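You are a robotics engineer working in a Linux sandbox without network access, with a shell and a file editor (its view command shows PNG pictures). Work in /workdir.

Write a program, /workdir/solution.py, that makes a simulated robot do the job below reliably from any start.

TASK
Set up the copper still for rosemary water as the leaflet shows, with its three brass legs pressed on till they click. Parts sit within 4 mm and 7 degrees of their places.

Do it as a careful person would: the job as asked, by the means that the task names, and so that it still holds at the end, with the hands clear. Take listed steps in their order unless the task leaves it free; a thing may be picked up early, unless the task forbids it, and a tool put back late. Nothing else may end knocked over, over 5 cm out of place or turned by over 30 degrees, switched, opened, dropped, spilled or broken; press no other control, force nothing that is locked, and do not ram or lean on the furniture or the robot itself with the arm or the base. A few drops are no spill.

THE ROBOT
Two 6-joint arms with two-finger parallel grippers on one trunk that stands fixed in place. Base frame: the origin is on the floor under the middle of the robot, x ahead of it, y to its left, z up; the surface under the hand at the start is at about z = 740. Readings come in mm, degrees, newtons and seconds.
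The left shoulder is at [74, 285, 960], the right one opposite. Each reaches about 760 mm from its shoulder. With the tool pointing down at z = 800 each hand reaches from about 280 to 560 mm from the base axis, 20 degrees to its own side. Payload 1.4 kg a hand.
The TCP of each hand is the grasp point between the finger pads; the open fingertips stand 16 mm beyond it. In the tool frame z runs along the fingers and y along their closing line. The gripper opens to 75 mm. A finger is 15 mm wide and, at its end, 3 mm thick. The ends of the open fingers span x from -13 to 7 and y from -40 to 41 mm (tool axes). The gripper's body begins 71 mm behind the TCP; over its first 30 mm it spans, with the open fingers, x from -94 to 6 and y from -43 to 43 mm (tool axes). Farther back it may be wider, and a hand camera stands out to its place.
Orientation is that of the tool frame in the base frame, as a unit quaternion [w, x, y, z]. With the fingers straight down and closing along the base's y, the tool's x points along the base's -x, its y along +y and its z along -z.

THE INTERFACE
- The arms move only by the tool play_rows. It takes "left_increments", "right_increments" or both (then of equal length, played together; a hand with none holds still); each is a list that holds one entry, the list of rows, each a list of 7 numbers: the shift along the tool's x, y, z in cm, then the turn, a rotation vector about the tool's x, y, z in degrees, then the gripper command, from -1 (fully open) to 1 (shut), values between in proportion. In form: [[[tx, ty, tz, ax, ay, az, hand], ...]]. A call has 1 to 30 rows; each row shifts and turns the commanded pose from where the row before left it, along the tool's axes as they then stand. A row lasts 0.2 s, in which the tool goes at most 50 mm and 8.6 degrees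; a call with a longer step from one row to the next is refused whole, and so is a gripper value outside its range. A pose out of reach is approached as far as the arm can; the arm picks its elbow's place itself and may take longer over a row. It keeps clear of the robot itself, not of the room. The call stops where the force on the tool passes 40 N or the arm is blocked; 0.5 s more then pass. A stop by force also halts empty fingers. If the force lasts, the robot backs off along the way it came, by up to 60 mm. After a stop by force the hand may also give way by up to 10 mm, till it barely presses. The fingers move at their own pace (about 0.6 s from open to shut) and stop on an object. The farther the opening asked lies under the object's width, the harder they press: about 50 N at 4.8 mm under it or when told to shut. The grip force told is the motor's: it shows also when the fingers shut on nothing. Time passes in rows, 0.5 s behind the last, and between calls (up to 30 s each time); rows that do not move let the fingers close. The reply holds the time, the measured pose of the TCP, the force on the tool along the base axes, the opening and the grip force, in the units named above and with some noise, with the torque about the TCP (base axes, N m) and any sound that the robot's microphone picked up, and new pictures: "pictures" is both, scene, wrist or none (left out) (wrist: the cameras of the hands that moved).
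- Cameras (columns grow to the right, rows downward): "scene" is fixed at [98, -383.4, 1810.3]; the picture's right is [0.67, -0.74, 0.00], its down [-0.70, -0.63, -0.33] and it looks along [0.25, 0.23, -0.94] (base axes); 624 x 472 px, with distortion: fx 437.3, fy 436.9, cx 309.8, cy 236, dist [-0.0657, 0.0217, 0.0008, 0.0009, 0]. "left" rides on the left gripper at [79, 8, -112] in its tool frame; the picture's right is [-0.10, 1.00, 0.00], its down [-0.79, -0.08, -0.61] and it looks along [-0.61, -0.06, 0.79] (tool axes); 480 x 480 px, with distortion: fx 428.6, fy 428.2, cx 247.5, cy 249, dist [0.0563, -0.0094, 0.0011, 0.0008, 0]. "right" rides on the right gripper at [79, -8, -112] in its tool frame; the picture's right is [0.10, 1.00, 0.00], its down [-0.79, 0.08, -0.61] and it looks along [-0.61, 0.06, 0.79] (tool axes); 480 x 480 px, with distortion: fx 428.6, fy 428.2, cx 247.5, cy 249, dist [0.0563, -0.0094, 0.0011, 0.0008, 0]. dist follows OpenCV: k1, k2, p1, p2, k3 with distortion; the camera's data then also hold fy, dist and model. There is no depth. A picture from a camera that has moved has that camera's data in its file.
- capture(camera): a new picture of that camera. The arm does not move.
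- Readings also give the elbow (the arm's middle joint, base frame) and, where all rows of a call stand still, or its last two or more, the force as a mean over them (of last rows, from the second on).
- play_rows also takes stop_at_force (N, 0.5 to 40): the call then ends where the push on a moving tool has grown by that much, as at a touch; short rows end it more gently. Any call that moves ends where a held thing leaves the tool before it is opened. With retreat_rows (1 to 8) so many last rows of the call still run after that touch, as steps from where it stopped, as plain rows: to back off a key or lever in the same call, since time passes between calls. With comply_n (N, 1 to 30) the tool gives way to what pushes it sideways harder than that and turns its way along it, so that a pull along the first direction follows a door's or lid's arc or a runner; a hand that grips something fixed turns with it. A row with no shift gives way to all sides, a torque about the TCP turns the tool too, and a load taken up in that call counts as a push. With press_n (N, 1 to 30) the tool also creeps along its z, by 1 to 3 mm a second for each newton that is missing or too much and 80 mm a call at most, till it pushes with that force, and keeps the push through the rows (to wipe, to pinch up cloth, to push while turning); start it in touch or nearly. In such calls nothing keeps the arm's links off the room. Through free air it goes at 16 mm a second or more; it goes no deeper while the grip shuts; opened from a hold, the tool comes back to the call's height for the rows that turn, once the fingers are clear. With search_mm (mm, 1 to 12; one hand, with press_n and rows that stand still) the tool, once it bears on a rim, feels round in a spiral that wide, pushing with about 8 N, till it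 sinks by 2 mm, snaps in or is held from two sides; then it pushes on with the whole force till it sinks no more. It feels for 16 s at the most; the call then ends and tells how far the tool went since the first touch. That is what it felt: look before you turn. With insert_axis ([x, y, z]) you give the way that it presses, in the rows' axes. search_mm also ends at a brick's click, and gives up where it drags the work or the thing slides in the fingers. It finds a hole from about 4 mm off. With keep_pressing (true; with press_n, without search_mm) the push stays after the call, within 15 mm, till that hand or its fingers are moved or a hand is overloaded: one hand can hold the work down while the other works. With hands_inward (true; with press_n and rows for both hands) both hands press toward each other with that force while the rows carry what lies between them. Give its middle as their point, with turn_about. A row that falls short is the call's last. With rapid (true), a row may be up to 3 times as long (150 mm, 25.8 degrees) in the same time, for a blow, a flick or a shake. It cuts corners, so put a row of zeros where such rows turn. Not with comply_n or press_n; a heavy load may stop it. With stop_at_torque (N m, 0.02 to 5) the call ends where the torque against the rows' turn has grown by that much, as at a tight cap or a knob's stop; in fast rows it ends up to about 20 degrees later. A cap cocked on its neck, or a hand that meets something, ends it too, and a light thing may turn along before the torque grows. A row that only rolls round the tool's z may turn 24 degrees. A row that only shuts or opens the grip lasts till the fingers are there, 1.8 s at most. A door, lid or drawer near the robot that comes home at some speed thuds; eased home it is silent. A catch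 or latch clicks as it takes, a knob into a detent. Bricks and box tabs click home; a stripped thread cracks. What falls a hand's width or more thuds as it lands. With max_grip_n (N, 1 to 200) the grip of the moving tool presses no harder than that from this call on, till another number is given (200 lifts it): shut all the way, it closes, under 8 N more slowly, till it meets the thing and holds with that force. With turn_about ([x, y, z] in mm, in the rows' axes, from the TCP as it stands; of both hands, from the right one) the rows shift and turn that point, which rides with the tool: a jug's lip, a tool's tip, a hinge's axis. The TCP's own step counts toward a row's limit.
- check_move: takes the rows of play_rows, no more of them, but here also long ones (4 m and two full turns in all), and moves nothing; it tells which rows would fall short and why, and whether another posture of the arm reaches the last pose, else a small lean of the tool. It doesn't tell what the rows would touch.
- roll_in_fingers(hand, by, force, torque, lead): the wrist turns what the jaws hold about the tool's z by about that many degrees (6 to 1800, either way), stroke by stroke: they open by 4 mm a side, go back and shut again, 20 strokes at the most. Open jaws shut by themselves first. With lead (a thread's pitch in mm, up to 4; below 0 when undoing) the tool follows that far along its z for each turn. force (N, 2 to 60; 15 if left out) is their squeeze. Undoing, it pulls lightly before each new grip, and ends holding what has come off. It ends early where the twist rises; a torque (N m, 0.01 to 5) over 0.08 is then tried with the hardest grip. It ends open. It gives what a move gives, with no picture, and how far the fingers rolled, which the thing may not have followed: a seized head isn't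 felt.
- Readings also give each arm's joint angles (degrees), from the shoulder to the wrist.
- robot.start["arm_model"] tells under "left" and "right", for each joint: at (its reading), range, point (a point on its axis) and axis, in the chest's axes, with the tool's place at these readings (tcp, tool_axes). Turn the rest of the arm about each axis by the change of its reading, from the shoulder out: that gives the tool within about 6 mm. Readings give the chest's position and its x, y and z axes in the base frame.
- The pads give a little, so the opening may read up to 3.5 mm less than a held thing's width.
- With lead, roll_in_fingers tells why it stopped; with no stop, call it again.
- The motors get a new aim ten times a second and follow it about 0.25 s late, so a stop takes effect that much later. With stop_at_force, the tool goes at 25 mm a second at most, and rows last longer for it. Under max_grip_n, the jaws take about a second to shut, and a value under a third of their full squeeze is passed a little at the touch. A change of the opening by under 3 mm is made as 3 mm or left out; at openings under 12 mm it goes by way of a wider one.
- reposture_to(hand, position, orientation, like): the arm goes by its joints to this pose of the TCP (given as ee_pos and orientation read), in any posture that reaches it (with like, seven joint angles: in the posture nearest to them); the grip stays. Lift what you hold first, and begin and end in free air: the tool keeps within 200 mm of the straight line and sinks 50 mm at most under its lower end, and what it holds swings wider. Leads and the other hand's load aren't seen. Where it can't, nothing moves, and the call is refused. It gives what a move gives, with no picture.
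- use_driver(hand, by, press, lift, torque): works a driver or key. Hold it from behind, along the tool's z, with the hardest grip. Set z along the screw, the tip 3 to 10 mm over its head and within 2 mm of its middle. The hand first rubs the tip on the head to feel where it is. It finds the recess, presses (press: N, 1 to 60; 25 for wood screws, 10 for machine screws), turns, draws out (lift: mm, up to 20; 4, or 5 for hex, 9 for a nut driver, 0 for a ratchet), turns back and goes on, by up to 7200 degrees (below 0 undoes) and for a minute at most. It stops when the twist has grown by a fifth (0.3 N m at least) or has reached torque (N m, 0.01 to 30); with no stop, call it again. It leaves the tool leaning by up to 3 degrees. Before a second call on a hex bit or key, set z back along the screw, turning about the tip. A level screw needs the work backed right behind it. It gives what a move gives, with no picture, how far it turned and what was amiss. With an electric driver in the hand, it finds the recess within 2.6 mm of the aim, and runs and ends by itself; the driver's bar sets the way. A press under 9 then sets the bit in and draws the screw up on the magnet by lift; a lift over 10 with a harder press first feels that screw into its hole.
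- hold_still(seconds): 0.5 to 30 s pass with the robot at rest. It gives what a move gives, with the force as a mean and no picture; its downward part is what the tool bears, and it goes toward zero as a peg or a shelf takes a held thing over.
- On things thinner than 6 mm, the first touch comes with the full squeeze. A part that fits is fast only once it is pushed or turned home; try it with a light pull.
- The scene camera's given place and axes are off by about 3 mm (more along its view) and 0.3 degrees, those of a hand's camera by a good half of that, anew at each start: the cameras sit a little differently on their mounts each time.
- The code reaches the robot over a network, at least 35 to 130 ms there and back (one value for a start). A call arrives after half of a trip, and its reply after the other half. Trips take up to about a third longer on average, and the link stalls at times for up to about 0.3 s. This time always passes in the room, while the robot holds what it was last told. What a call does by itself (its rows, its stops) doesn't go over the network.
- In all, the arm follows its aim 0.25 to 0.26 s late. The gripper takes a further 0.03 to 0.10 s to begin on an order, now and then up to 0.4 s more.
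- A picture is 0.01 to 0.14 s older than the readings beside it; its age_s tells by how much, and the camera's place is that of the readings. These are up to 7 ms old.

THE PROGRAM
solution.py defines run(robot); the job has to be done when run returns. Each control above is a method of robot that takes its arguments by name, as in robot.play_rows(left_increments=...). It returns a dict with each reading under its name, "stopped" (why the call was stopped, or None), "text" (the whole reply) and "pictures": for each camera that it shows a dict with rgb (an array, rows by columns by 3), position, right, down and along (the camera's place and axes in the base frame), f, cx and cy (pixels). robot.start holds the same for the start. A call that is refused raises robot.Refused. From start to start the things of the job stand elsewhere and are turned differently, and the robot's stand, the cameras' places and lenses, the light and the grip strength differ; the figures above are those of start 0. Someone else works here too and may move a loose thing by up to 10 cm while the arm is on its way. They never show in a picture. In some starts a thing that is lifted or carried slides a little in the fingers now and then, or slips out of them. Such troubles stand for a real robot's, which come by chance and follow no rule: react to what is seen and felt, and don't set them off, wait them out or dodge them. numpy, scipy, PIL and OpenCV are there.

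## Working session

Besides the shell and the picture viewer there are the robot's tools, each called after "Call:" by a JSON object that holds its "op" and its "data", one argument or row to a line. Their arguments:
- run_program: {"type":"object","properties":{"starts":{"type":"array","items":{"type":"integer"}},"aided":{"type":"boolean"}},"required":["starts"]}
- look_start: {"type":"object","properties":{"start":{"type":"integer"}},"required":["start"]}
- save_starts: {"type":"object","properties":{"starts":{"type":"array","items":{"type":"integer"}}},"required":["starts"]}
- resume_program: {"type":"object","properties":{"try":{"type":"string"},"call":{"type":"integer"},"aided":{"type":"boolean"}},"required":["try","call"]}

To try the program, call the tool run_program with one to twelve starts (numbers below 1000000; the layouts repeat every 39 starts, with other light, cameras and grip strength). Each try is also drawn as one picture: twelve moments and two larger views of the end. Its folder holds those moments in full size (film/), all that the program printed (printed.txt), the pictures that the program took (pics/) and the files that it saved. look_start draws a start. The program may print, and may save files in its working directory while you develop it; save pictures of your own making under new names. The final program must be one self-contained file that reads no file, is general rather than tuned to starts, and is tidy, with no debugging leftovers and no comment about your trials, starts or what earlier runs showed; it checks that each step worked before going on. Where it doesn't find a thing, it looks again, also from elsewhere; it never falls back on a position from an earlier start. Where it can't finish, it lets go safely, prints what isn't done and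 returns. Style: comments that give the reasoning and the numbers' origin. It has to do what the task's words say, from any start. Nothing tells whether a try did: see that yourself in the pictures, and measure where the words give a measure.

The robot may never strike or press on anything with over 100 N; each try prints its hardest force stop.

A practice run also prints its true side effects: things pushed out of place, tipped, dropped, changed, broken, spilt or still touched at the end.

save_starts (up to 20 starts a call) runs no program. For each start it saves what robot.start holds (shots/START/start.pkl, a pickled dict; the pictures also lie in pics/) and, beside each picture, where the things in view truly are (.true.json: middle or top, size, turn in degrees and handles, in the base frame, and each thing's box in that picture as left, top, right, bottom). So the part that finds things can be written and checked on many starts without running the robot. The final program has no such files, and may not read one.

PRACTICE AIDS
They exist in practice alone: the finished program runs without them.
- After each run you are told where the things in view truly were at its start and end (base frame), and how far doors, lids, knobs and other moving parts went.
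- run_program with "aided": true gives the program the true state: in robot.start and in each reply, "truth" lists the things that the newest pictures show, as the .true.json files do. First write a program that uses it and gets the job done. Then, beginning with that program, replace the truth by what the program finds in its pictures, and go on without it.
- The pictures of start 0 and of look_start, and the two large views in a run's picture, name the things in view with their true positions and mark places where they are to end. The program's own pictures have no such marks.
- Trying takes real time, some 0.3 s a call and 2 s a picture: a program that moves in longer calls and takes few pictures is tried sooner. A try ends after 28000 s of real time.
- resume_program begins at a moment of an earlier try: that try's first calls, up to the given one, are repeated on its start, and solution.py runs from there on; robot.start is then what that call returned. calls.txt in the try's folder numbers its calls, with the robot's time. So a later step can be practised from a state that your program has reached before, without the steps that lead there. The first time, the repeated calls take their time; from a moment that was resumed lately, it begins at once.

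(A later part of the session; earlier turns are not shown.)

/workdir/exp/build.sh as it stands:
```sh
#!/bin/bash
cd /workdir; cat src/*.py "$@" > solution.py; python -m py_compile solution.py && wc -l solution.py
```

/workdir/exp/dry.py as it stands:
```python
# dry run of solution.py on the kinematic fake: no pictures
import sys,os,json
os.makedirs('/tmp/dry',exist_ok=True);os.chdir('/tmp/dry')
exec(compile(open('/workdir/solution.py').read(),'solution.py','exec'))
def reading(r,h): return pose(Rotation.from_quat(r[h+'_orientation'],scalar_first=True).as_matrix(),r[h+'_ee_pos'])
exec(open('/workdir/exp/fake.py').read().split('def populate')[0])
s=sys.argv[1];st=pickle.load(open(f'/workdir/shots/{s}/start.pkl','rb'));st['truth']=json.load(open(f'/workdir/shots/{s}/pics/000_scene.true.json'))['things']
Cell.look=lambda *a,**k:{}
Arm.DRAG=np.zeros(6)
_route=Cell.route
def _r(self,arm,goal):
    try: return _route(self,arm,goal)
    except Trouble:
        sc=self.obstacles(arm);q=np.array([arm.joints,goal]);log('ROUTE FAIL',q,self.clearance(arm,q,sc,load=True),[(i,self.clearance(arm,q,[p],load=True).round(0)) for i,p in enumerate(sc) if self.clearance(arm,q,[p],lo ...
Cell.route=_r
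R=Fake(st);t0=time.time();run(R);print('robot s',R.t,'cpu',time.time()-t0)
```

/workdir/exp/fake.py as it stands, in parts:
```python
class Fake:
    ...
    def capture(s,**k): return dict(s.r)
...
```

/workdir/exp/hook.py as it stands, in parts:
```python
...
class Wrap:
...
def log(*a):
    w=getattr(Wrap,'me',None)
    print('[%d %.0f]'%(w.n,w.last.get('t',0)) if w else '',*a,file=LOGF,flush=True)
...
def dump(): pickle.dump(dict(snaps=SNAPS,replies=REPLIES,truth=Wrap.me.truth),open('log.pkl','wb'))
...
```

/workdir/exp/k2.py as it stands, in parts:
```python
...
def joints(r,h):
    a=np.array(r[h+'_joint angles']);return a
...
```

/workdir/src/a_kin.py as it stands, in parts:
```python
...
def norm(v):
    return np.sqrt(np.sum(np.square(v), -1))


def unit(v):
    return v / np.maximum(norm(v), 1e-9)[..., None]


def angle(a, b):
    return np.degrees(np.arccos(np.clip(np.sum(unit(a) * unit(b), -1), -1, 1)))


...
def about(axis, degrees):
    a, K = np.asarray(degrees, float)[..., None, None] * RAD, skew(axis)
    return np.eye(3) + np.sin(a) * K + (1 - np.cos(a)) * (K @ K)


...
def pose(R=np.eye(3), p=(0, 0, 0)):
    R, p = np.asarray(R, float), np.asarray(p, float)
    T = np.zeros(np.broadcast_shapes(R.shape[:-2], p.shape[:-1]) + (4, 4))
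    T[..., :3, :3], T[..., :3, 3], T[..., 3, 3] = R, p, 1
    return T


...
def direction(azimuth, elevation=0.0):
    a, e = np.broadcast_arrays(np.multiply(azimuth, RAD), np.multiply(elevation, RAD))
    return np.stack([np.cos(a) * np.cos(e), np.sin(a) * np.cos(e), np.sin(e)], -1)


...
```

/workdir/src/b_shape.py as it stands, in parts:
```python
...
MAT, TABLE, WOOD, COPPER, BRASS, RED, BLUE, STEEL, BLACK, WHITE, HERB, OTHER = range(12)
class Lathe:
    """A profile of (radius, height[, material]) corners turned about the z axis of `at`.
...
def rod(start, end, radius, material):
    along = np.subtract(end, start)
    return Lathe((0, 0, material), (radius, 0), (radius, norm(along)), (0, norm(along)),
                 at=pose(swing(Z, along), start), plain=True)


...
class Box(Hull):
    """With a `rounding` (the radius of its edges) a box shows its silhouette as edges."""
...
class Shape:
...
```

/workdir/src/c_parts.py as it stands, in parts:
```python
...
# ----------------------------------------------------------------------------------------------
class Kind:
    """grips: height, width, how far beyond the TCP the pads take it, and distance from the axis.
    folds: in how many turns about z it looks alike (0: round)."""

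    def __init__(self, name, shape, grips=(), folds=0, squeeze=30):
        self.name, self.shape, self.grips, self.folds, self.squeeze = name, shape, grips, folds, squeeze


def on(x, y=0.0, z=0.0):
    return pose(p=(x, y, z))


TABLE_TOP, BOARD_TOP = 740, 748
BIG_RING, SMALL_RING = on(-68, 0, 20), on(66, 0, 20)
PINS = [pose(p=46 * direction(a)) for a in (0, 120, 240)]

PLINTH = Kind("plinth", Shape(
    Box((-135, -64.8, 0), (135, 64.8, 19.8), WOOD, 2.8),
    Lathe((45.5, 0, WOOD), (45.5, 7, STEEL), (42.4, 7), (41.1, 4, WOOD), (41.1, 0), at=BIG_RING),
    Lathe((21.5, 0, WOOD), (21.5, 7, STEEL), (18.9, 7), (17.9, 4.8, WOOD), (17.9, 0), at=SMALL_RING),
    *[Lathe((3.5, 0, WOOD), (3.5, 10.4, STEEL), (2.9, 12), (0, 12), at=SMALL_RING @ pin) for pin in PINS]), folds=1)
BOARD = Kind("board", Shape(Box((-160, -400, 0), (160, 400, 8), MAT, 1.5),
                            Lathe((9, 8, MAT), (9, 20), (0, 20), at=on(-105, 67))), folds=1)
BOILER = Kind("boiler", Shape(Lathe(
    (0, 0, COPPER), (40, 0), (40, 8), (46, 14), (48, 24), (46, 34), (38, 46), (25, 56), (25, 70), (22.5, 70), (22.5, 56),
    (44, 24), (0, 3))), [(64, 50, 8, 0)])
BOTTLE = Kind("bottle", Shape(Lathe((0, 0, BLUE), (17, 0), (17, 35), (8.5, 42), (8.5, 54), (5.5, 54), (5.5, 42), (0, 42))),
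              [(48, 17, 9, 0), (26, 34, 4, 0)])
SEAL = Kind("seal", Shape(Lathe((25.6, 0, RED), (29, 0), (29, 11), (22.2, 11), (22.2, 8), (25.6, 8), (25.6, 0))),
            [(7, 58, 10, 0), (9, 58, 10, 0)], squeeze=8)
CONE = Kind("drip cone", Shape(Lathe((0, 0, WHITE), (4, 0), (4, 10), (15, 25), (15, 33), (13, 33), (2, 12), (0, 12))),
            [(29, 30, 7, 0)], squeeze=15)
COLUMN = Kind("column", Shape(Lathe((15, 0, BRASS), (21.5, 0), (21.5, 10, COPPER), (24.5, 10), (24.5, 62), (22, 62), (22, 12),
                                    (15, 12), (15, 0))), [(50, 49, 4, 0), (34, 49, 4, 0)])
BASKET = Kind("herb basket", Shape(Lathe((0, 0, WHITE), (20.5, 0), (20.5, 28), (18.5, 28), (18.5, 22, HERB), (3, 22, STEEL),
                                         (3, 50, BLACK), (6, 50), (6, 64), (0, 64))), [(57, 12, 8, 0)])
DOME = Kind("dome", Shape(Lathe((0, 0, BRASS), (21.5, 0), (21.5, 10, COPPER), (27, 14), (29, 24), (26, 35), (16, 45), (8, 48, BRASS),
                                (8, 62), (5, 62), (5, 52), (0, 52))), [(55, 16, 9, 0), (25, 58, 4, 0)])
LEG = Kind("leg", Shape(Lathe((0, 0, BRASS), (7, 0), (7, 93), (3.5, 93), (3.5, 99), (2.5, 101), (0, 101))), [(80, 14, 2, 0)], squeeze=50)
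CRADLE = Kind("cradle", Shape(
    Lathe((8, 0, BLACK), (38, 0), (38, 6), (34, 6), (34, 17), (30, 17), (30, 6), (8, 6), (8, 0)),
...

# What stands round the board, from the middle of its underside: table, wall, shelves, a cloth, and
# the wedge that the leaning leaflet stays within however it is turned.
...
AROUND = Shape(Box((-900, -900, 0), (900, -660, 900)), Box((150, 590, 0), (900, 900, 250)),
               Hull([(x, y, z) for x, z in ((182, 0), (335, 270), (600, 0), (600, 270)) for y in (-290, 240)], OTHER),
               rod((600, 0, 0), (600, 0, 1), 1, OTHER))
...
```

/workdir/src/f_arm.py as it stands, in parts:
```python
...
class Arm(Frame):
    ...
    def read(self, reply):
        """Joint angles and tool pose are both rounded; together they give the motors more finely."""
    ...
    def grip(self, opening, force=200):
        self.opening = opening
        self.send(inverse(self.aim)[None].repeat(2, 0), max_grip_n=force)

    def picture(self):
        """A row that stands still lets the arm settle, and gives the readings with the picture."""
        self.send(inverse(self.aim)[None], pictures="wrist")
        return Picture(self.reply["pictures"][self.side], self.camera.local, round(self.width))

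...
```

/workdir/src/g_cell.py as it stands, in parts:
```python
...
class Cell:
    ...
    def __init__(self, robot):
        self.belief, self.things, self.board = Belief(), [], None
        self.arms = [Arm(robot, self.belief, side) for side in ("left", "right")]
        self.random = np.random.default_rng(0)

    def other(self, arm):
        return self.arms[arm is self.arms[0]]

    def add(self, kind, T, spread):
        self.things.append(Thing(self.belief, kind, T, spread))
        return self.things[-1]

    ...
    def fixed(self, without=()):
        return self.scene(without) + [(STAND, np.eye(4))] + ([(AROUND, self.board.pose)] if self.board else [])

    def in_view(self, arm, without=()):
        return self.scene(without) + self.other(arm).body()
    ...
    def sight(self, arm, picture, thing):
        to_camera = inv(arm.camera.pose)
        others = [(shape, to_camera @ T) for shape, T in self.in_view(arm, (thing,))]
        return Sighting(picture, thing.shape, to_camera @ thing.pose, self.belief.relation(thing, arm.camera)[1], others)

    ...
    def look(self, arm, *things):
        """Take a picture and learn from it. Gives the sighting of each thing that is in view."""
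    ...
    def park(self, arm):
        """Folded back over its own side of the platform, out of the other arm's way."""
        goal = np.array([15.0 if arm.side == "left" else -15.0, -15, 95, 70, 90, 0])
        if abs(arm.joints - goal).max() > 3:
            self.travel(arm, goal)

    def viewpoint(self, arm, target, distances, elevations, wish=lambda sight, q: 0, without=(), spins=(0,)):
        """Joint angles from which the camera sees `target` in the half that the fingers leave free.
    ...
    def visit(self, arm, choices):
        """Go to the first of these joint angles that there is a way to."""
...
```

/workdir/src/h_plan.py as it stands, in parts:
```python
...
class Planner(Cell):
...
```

View /workdir/v/boi.png

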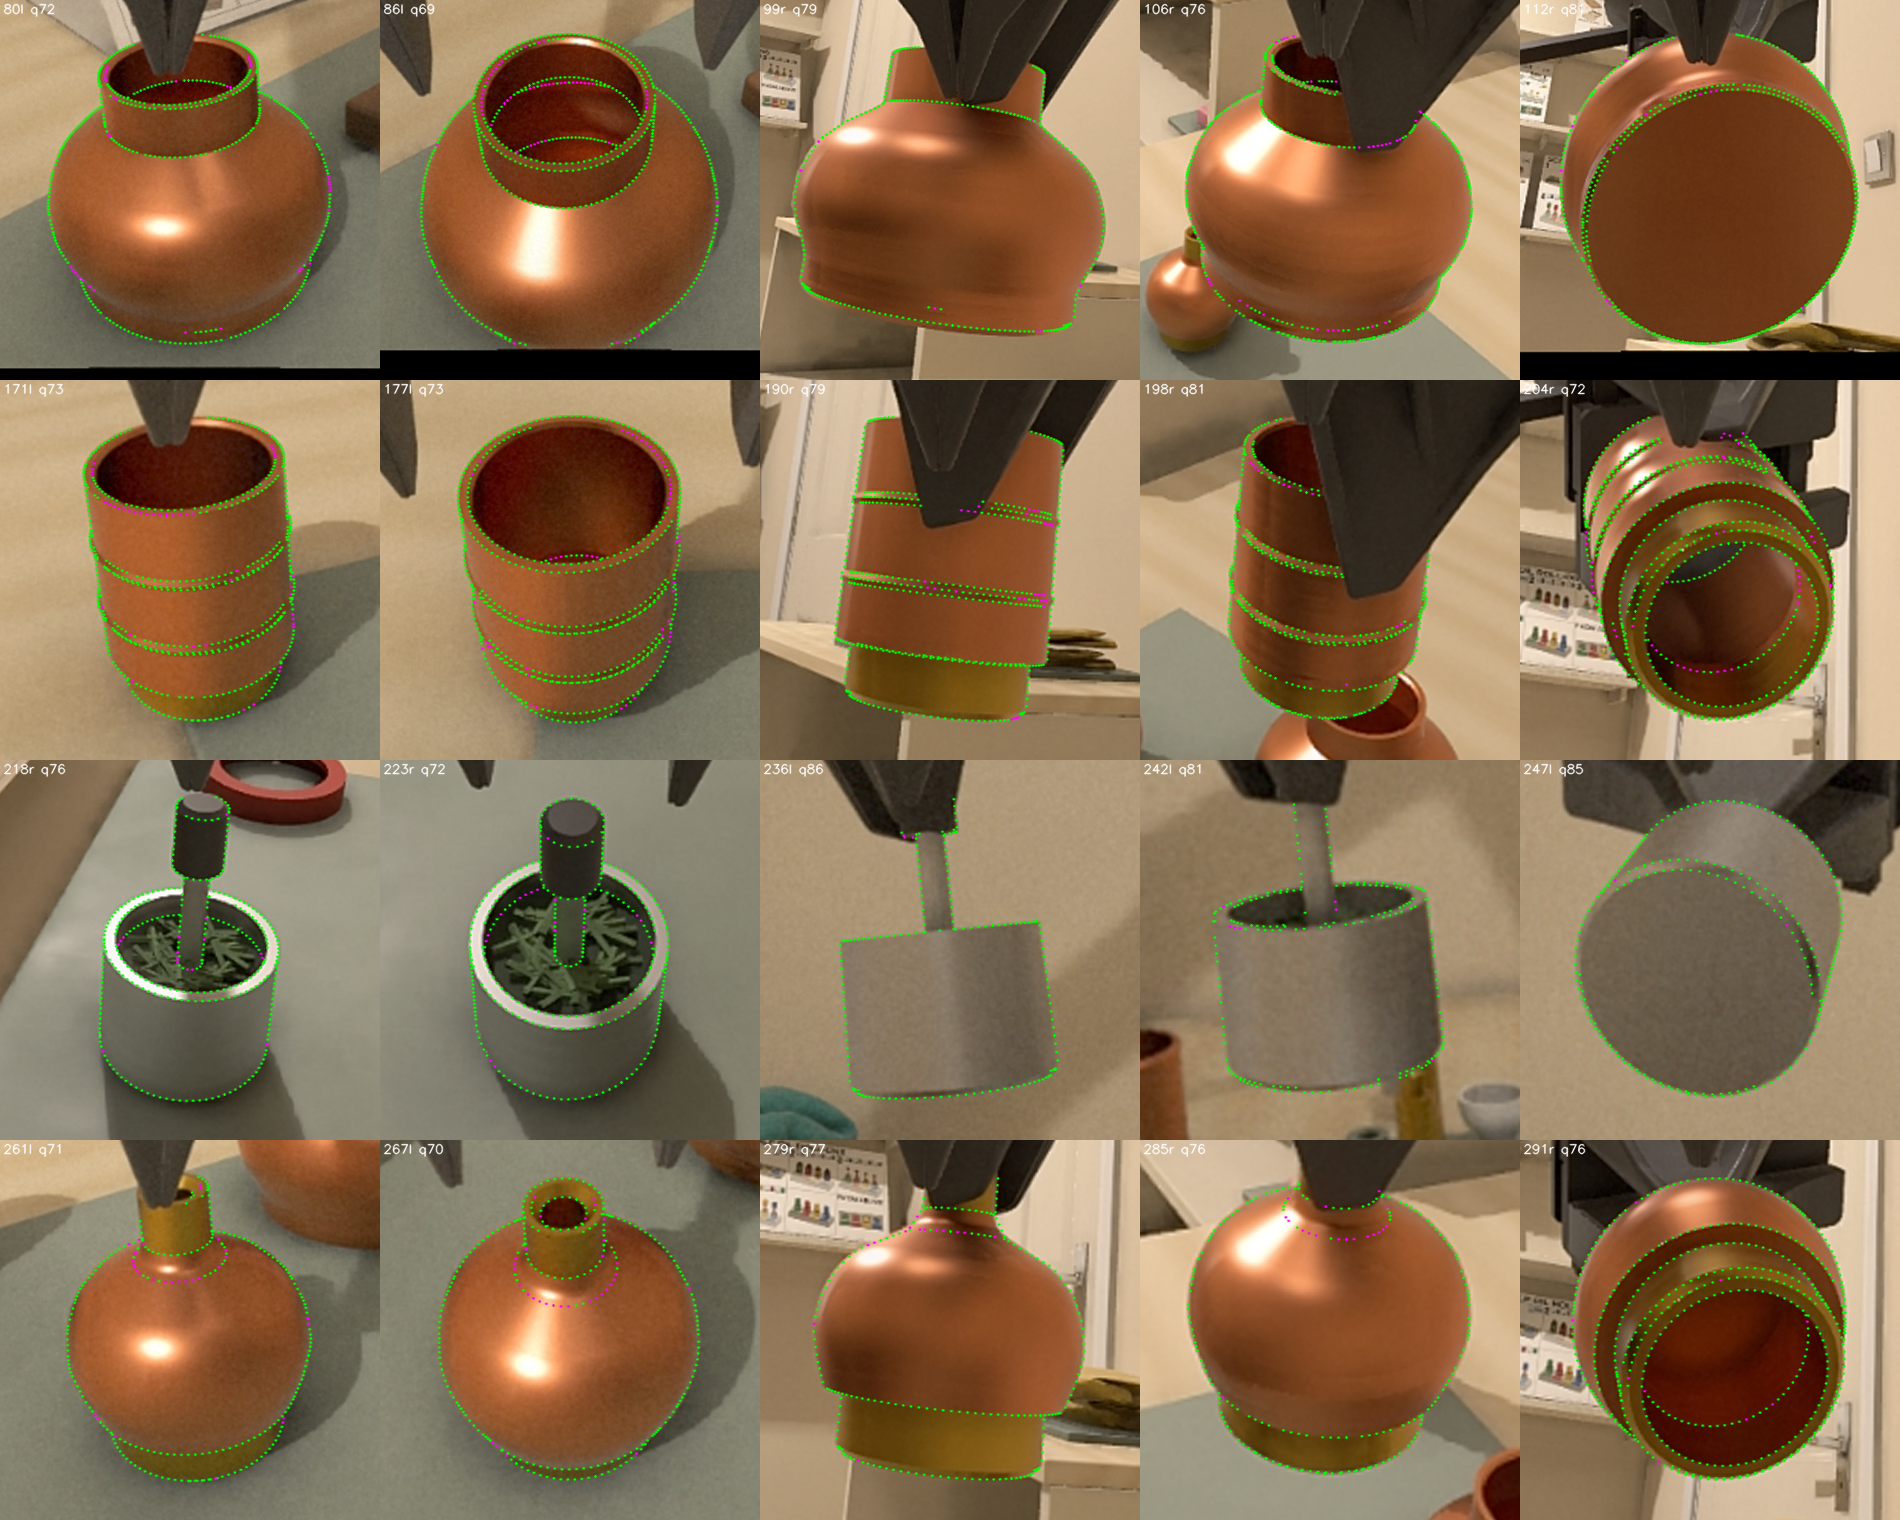

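View /workdir/v/bot.png

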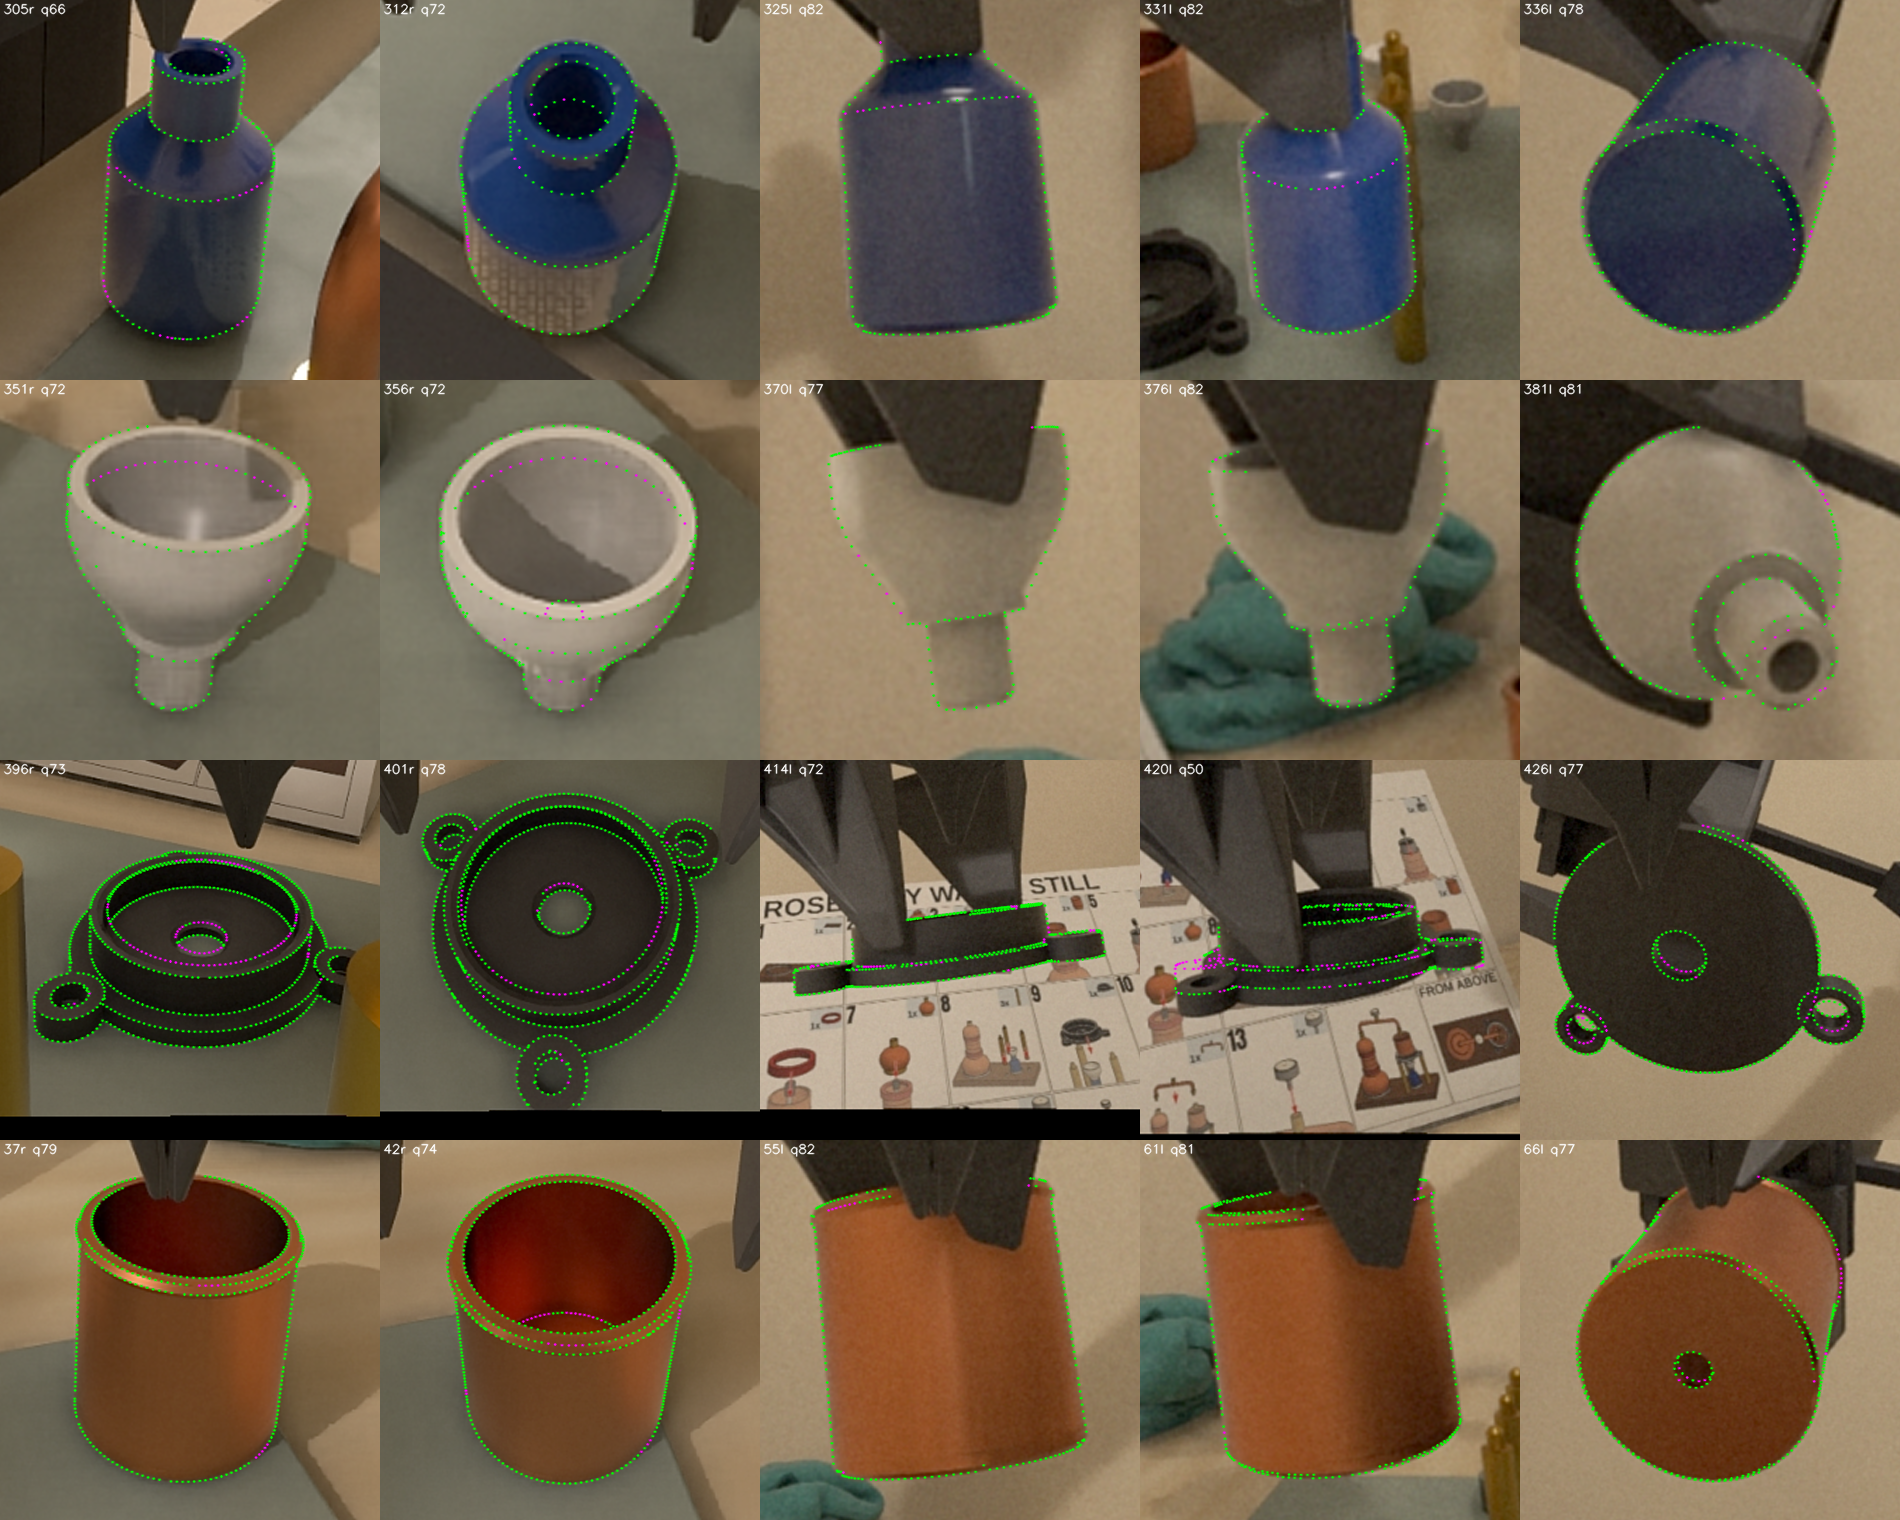

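```bash
cd /workdir && python - <<'EOF'
s=open('src/c_parts.py').read()
a=s.index('class Kind:');b=s.index('# What stands round the board')
new='''class Kind:
    """grips: zones for the pads, best first: lowest and highest z, width, distance from the axis.
    folds: in how many turns about z it looks alike (0: round). lies: its axis' tilts when lying."""

    def __init__(self, name, pieces, grips=(), folds=0, lies=(), squeeze=30):
        self.name, self.shape, self.grips = name, Shape(*pieces), grips
        self.folds, self.lies, self.squeeze = folds, lies, squeeze


def on(x, y=0.0, z=0.0):
    return pose(p=(x, y, z))


TABLE_TOP, BOARD_TOP = 740, 748
BIG_RING, SMALL_RING = on(-68, 0, 20), on(66, 0, 20)
PINS = [pose(p=46 * direction(a)) for a in (0, 120, 240)]
ARCH = np.array([(-67, 0, 20), (-67, 0, 34), (-65.3, 0, 40.5), (-60.5, 0, 45.3), (-54, 0, 47)])
ARCH = np.r_[ARCH, ARCH[::-1] * [-1, 1, 1]]

PLINTH = Kind("plinth", [
    Box((-135, -64.8, 0), (135, 64.8, 19.8), WOOD, 2.8),
    Lathe((45.5, 0, WOOD), (45.5, 7, STEEL), (42.4, 7), (41.1, 4, WOOD), (41.1, 0), at=BIG_RING),
    Lathe((21.5, 0, WOOD), (21.5, 7, STEEL), (18.9, 7), (17.9, 4.8, WOOD), (17.9, 0), at=SMALL_RING),
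    *[Lathe((3.5, 0, WOOD), (3.5, 10.4, STEEL), (2.9, 12), (0, 12), at=SMALL_RING @ pin) for pin in PINS]], folds=1)
BOARD = Kind("board", [Box((-160, -400, 0), (160, 400, 8), MAT, 1.5),
                       Lathe((9, 8, MAT), (9, 20), (0, 20), at=on(-105, 67))], folds=1)
BOILER = Kind("boiler", [Lathe(
    (0, 0, COPPER), (39.2, 0), (40.1, 1), (40.1, 7.2), (42, 12), (44.8, 17), (46.4, 22), (46.7, 28), (45.3, 34),
    (42.5, 40), (36.5, 46), (25.1, 54), (25.1, 70), (23, 70), (22.3, 53), (43, 28), (38, 3), (0, 3))],
    [(57, 70, 50, 0)], squeeze=40)
BOTTLE = Kind("bottle", [Lathe(
    (0, 0, BLUE), (15.6, 0), (16.8, 1.2), (16.8, 33.6), (9, 41.2), (9, 54), (6, 54), (6, 42), (0, 42))],
    [(43.5, 54, 18, 0), (15, 33, 34, 0)], lies=(90,))
SEAL = Kind("seal", [Lathe((25.7, 0, RED), (29, 0), (29, 11), (22, 11), (22, 8), (25.7, 8), (25.7, 0))],
            [(5, 11, 8, 25)], squeeze=15)
CONE = Kind("drip cone", [Lathe(
    (0, 0, WHITE), (4.2, 0), (5.2, 1), (5.2, 11), (7.8, 11), (14.3, 22), (15.9, 27), (15.9, 33), (13.8, 33),
    (11.5, 23), (2.5, 13), (0, 13))], [(23, 33, 32, 0)], lies=(66,), squeeze=20)
COLUMN = Kind("column", [Lathe(
    (17.4, 0, BRASS), (20, 0), (21.2, 1.2), (21.2, 12, COPPER), (25, 12), (25, 24.2), (25.8, 25.4), (25, 26.6),
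    (25, 42.3), (25.8, 43.5), (25, 44.7), (25, 62), (22.9, 62), (22.3, 12, BRASS), (17.4, 12), (17.4, 0))],
    [(42, 62, 50, 0), (24, 44, 50, 0)], lies=(90,))
BASKET = Kind("herb basket", [Lathe(
    (0, 0, STEEL), (19.4, 0), (20.6, 1.2), (20.6, 28.4), (18.1, 28.4), (18.1, 22, HERB), (3, 22, STEEL),
    (3, 48.8, BLACK), (6, 48.8), (6, 63), (4.8, 64), (0, 64))], [(52, 64, 12, 0), (8, 28, 41, 0)], lies=(90, 112))
DOME = Kind("dome", [Lathe(
    (0, 44, COPPER), (17.5, 12, BRASS), (17.5, 0), (20, 0), (21.2, 1.2), (21.2, 12, COPPER), (25.2, 12), (27.2, 17),
    (28.8, 23), (28.2, 29), (25.8, 35), (21.3, 40), (11, 45), (8.6, 47.5), (8, 50, BRASS), (8, 62), (6.3, 62),
    (4.6, 60, COPPER), (4.6, 52), (0, 52))], [(51, 62, 16, 0), (16, 34, 58, 0)], lies=(125, 72))
LEG = Kind("leg", [Lathe(
    (0, 13, BRASS), (4.2, 13), (4.2, 1.5), (5.5, 0), (7, 0), (7, 92), (4, 92), (4, 99), (2.2, 101), (0, 101))],
    [(70, 92, 14, 0)], lies=(90,), squeeze=60)
CRADLE = Kind("cradle", [
    Lathe((8.2, 0, BLACK), (40.4, 0), (40.4, 5), (34.5, 5), (34.5, 17), (31.9, 17), (30.6, 15), (30.6, 5), (8.2, 5),
          (8.2, 0)),
    *[Lathe((4.8, 0, BLACK), (9, 0), (9, 7), (4.8, 7), (4.8, 0), at=pin) for pin in PINS]],
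    [(9, 17, 69, 0), (10, 17, 5, 32)], folds=3)
COOLER = Kind("cooler", [Lathe(
    (4.6, 0, COPPER), (28.4, 0), (29.6, 1.2), (29.6, 56), (30.7, 58), (29.7, 60), (26.7, 60), (26.7, 3), (4.6, 3),
    (4.6, 0))], [(40, 60, 60, 0), (22, 42, 60, 0)], lies=(90,))
COIL = Kind("coil", [
    Lathe((0, 0, COPPER), (3.1, 0), (4.1, 1), (4.1, 18, BRASS), (14.1, 18), (14.1, 23.2), (0, 23.2)),
    Lathe((14, 25.5, COPPER), (19.8, 25.5), (21.8, 29.5), (21.8, 64), (19.8, 68), (14, 68), (14, 25.5), plain=True),
    Lathe((4.9, 66, COPPER), (4.9, 79.7, BRASS), (8, 79.7), (8, 93), (6.3, 93), (4.5, 91, COPPER), (4.5, 83), (0, 83))],
    [(80, 93, 16, 0), (38, 60, 44, 0)], lies=(90,))
PIPE = Kind("pipe", [
    *[rod(a, b, 5.3, COPPER) for a, b in zip(ARCH, ARCH[1:])],
    Lathe((7, 49, BRASS), (7, 68), (4.6, 68), (3.2, 66.5, COPPER), (3.2, 57), (0, 57)),
    *[Lathe((0, 0, BRASS), (2.5, 0), (3.8, 1.5), (3.8, 10.8), (7.4, 10.8), (7.4, 19.8), (0, 19.8), at=on(x))
      for x in (-67, 67)]], [(55, 68, 14, 0)], folds=2, lies=(90,), squeeze=40)
THERMOMETER = Kind("thermometer", [Lathe(
    (0, 0, STEEL), (2.5, 0), (2.5, 14), (4, 14), (4, 20), (15, 20), (15, 30, WHITE), (0, 30))],
    [(20, 30, 30, 0)], lies=(58,), squeeze=20)

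'''
s=s[:a]+new+s[b:]
s+='''# Until the table has been seen, the hands keep above the tallest part and over the near half.
UNSEEN = Shape(Box((168, -900, 700), (900, 900, 860)), rod((168, 0, 700), (168, 0, 701), 1, OTHER))
FAR_HALF = Shape(Box((530, -900, 700), (900, 900, 1020)), Box((0, -900, 700), (900, -600, 1500)), rod((530, 0, 700), (530, 0, 701), 1, OTHER))
'''
open('src/c_parts.py','w').write(s)
s=open('src/g_cell.py').read()
s=s.replace("([(AROUND, self.board.pose)] if self.board else [])\n\n    def in_view","[(AROUND, self.board.pose) if self.board else (FAR_HALF, np.eye(4))] + self.unseen\n\n    def in_view")
s=s.replace("        self.random = np","        self.unseen = [(UNSEEN, np.eye(4))]\n        self.random = np")
open('src/g_cell.py','w').write(s)
EOF
cat > exp/x2.py <<'EOF'
def overlook(C,arm,target,wish=None):
    ok=C.visit(arm,C.viewpoint(arm,np.array([*target,750.]),(340,400,470,540),(40,50,60,70,80),wish or (lambda sight,q:(1-sight[:,2])*5+abs(q[:,5])/100),C.things))
    if not ok: log('no view',target)
    return ok
def calibrate(C,P):
    for arm in C.arms:
        C.park(C.other(arm));seen=[]
        for i in range(6):
            wish=lambda sight,q:-np.min([norm((q-s)*[1.5,1,1,1,1,0.7]) for s in seen],0)/25 if seen else angle(sight,unit(arm.camera.pose[:3,3]-P.middle))/20
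            if not C.visit(arm,C.viewpoint(arm,P.middle,(290,350,420),(35,50,65,80),wish,(P,),(-35,0,35))): log('no view');continue
            seen.append(arm.joints.copy());log('view',arm.joints.round(0))
            C.look(arm,P)
def run(robot):
    robot=Wrap(robot)
    try:
        C=Planner(robot)
        for a in C.arms: a.grip(0,15);C.park(a)
        TAG[0]='first'
        for a in C.arms[::-1]:
            for t in ((430,0),(560,0)):
                if overlook(C,a,t): a.picture()
            C.park(a)
        pl=[t for t in robot.truth if t['name']=='still plinth'][0];c=pl['centre']
        P=C.add(PLINTH,pose(about(Z,pl['yaw']),[c[0],c[1],c[2]-16]),[.5,.5,.3 if pl['tilt']==0 else 3]+[.1 if pl['tilt']==0 else 3]*2+[.4])
        TAG[0]='calib';calibrate(C,P)
        TAG[0]='raster'
        for a,ys in ((C.arms[1],(0,-240,-480)),(C.arms[0],(480,240))):
            C.park(C.other(a))
            for i,y in enumerate(ys):
                for x in (270,440,610)[::1 if i%2==0 else -1]:
                    if overlook(C,a,(x,y)): C.look(a,P);log(x,y,a.joints.round(0),a.camera.pose[:3,3].round(0))
        C.park(a);robot.capture(camera='scene')
    finally: dump()
EOF
exp/build.sh exp/hook.py exp/x2.py; sed -i 's/^Cell.look=/Arm.picture=lambda *a:None\nCell.look=/' exp/dry.py; python exp/dry.py 22; cat /tmp/dry/log.txt
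```

```text
1278 solution.py
robot s 118.60000000000092 cpu 1.0650510787963867
[13 0] view [-38.  34.  80.  51. 107. -12.]
[15 0] view [-58.  53.  44.  79.  78.  98.]
[16 0] view [-42.  22. 101.  33. 104.  92.]
[18 0] view [-71.  12. 113.  32.  61. -95.]
[19 0] view [ -49.   36.   73.   60.   88. -106.]
[21 0] view [-65.  45.  63.  64.  63.  -9.]
[23 0] view [ 16.  12. 111.  45.  69.   1.]
[24 0] view [ 44.  35.  76.  75. 107. 105.]
[25 0] view [ 52. -28. 148.  27. 109.  76.]
[27 0] view [  46.   28.   86.   68.  105. -100.]
[29 0] view [  20.    0.  126.   34.   72. -104.]
[31 0] view [ 52.  16. 108.  48. 114.   8.]
[32 0] 270 0 [56. 23. 83. 76. 91. -3.] [ 212. -101. 1070.]
[33 0] 440 0 [40. 34. 69. 70. 92.  4.] [ 302. -100. 1045.]
[34 0] 610 0 [32. 23. 88. 43. 95.  8.] [ 330. -125. 1007.]
[35 0] 610 -240 [ 12.   7. 107.  39.  97.  11.] [ 304. -240. 1007.]
[36 0] 440 -240 [ 10.  10. 101.  61.  91.  -2.] [ 274. -275. 1045.]
[37 0] 270 -240 [ 18.  -9. 120.  72.  91.  -6.] [ 164. -287. 1070.]
[38 0] 270 -480 [-39.   4. 108.  71.  91.  -3.] [ 176. -412. 1070.]
[39 0] 440 -480 [-24.  18.  91.  63.  91.  -0.] [ 285. -411. 1044.]
[40 0] 610 -480 [-21.  12. 102.  39.  87.  -7.] [ 310. -416. 1007.]
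[42 0] 270 480 [ 39.   4. 107.  71.  87.   2.] [ 176.  412. 1070.]
[43 0] 440 480 [24. 18. 91. 63. 87. -0.] [ 285.  411. 1044.]
[44 0] 610 480 [ 21.  12. 102.  39.  91.   7.] [ 310.  416. 1007.]
[45 0] 610 240 [ -4.   6. 108.  38.  91.   7.] [ 310.  304. 1007.]
[46 0] 440 240 [-11.  27.  77.  77.  87.  13.] [ 334.  287. 1069.]
[47 0] 270 240 [-28.   3. 110.  76.  81.  31.] [ 240.  291. 1085.]
```

```bash
cd /workdir; ls; wc -l src/*.py exp/*.py; cat exp/build.sh; df -h /workdir | tail -1
```

```text
__pycache__
exp
geo.py
old
pics
runs
shots
solution.py
src
start0
v
   168 src/a_kin.py
   236 src/b_shape.py
    92 src/c_parts.py
   224 src/d_pic.py
    68 src/e_belief.py
   164 src/f_arm.py
   181 src/g_cell.py
    61 src/h_plan.py
    56 exp/ba.py
    14 exp/base.py
    13 exp/c1.py
    10 exp/c2.py
    14 exp/c3.py
     8 exp/c4.py
    34 exp/c5.py
     4 exp/crop.py
     5 exp/dev.py
    23 exp/devlib.py
    34 exp/drive.py
    17 exp/dry.py
    18 exp/e1.py
     9 exp/f1.py
    34 exp/fake.py
    10 exp/g1.py
    25 exp/g2.py
     8 exp/g3.py
    51 exp/hook.py
    20 exp/k1.py
    10 exp/k2.py
    10 exp/k3.py
    15 exp/kin_check.py
    52 exp/lib.py
    41 exp/models.py
    16 exp/ov0.py
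    13 exp/populate.py
    19 exp/room.py
    23 exp/room2.py
    29 exp/snap.py
    16 exp/t1.py
    42 exp/t_fit.py
     8 exp/t_models.py
     7 exp/v1.py
    72 exp/x1.py
    33 exp/x2.py
  2007 total
#!/bin/bash
cd /workdir; cat src/*.py "$@" > solution.py; python -m py_compile solution.py && wc -l solution.py
/dev/vda        252G  2.2G   79G   3% /
```

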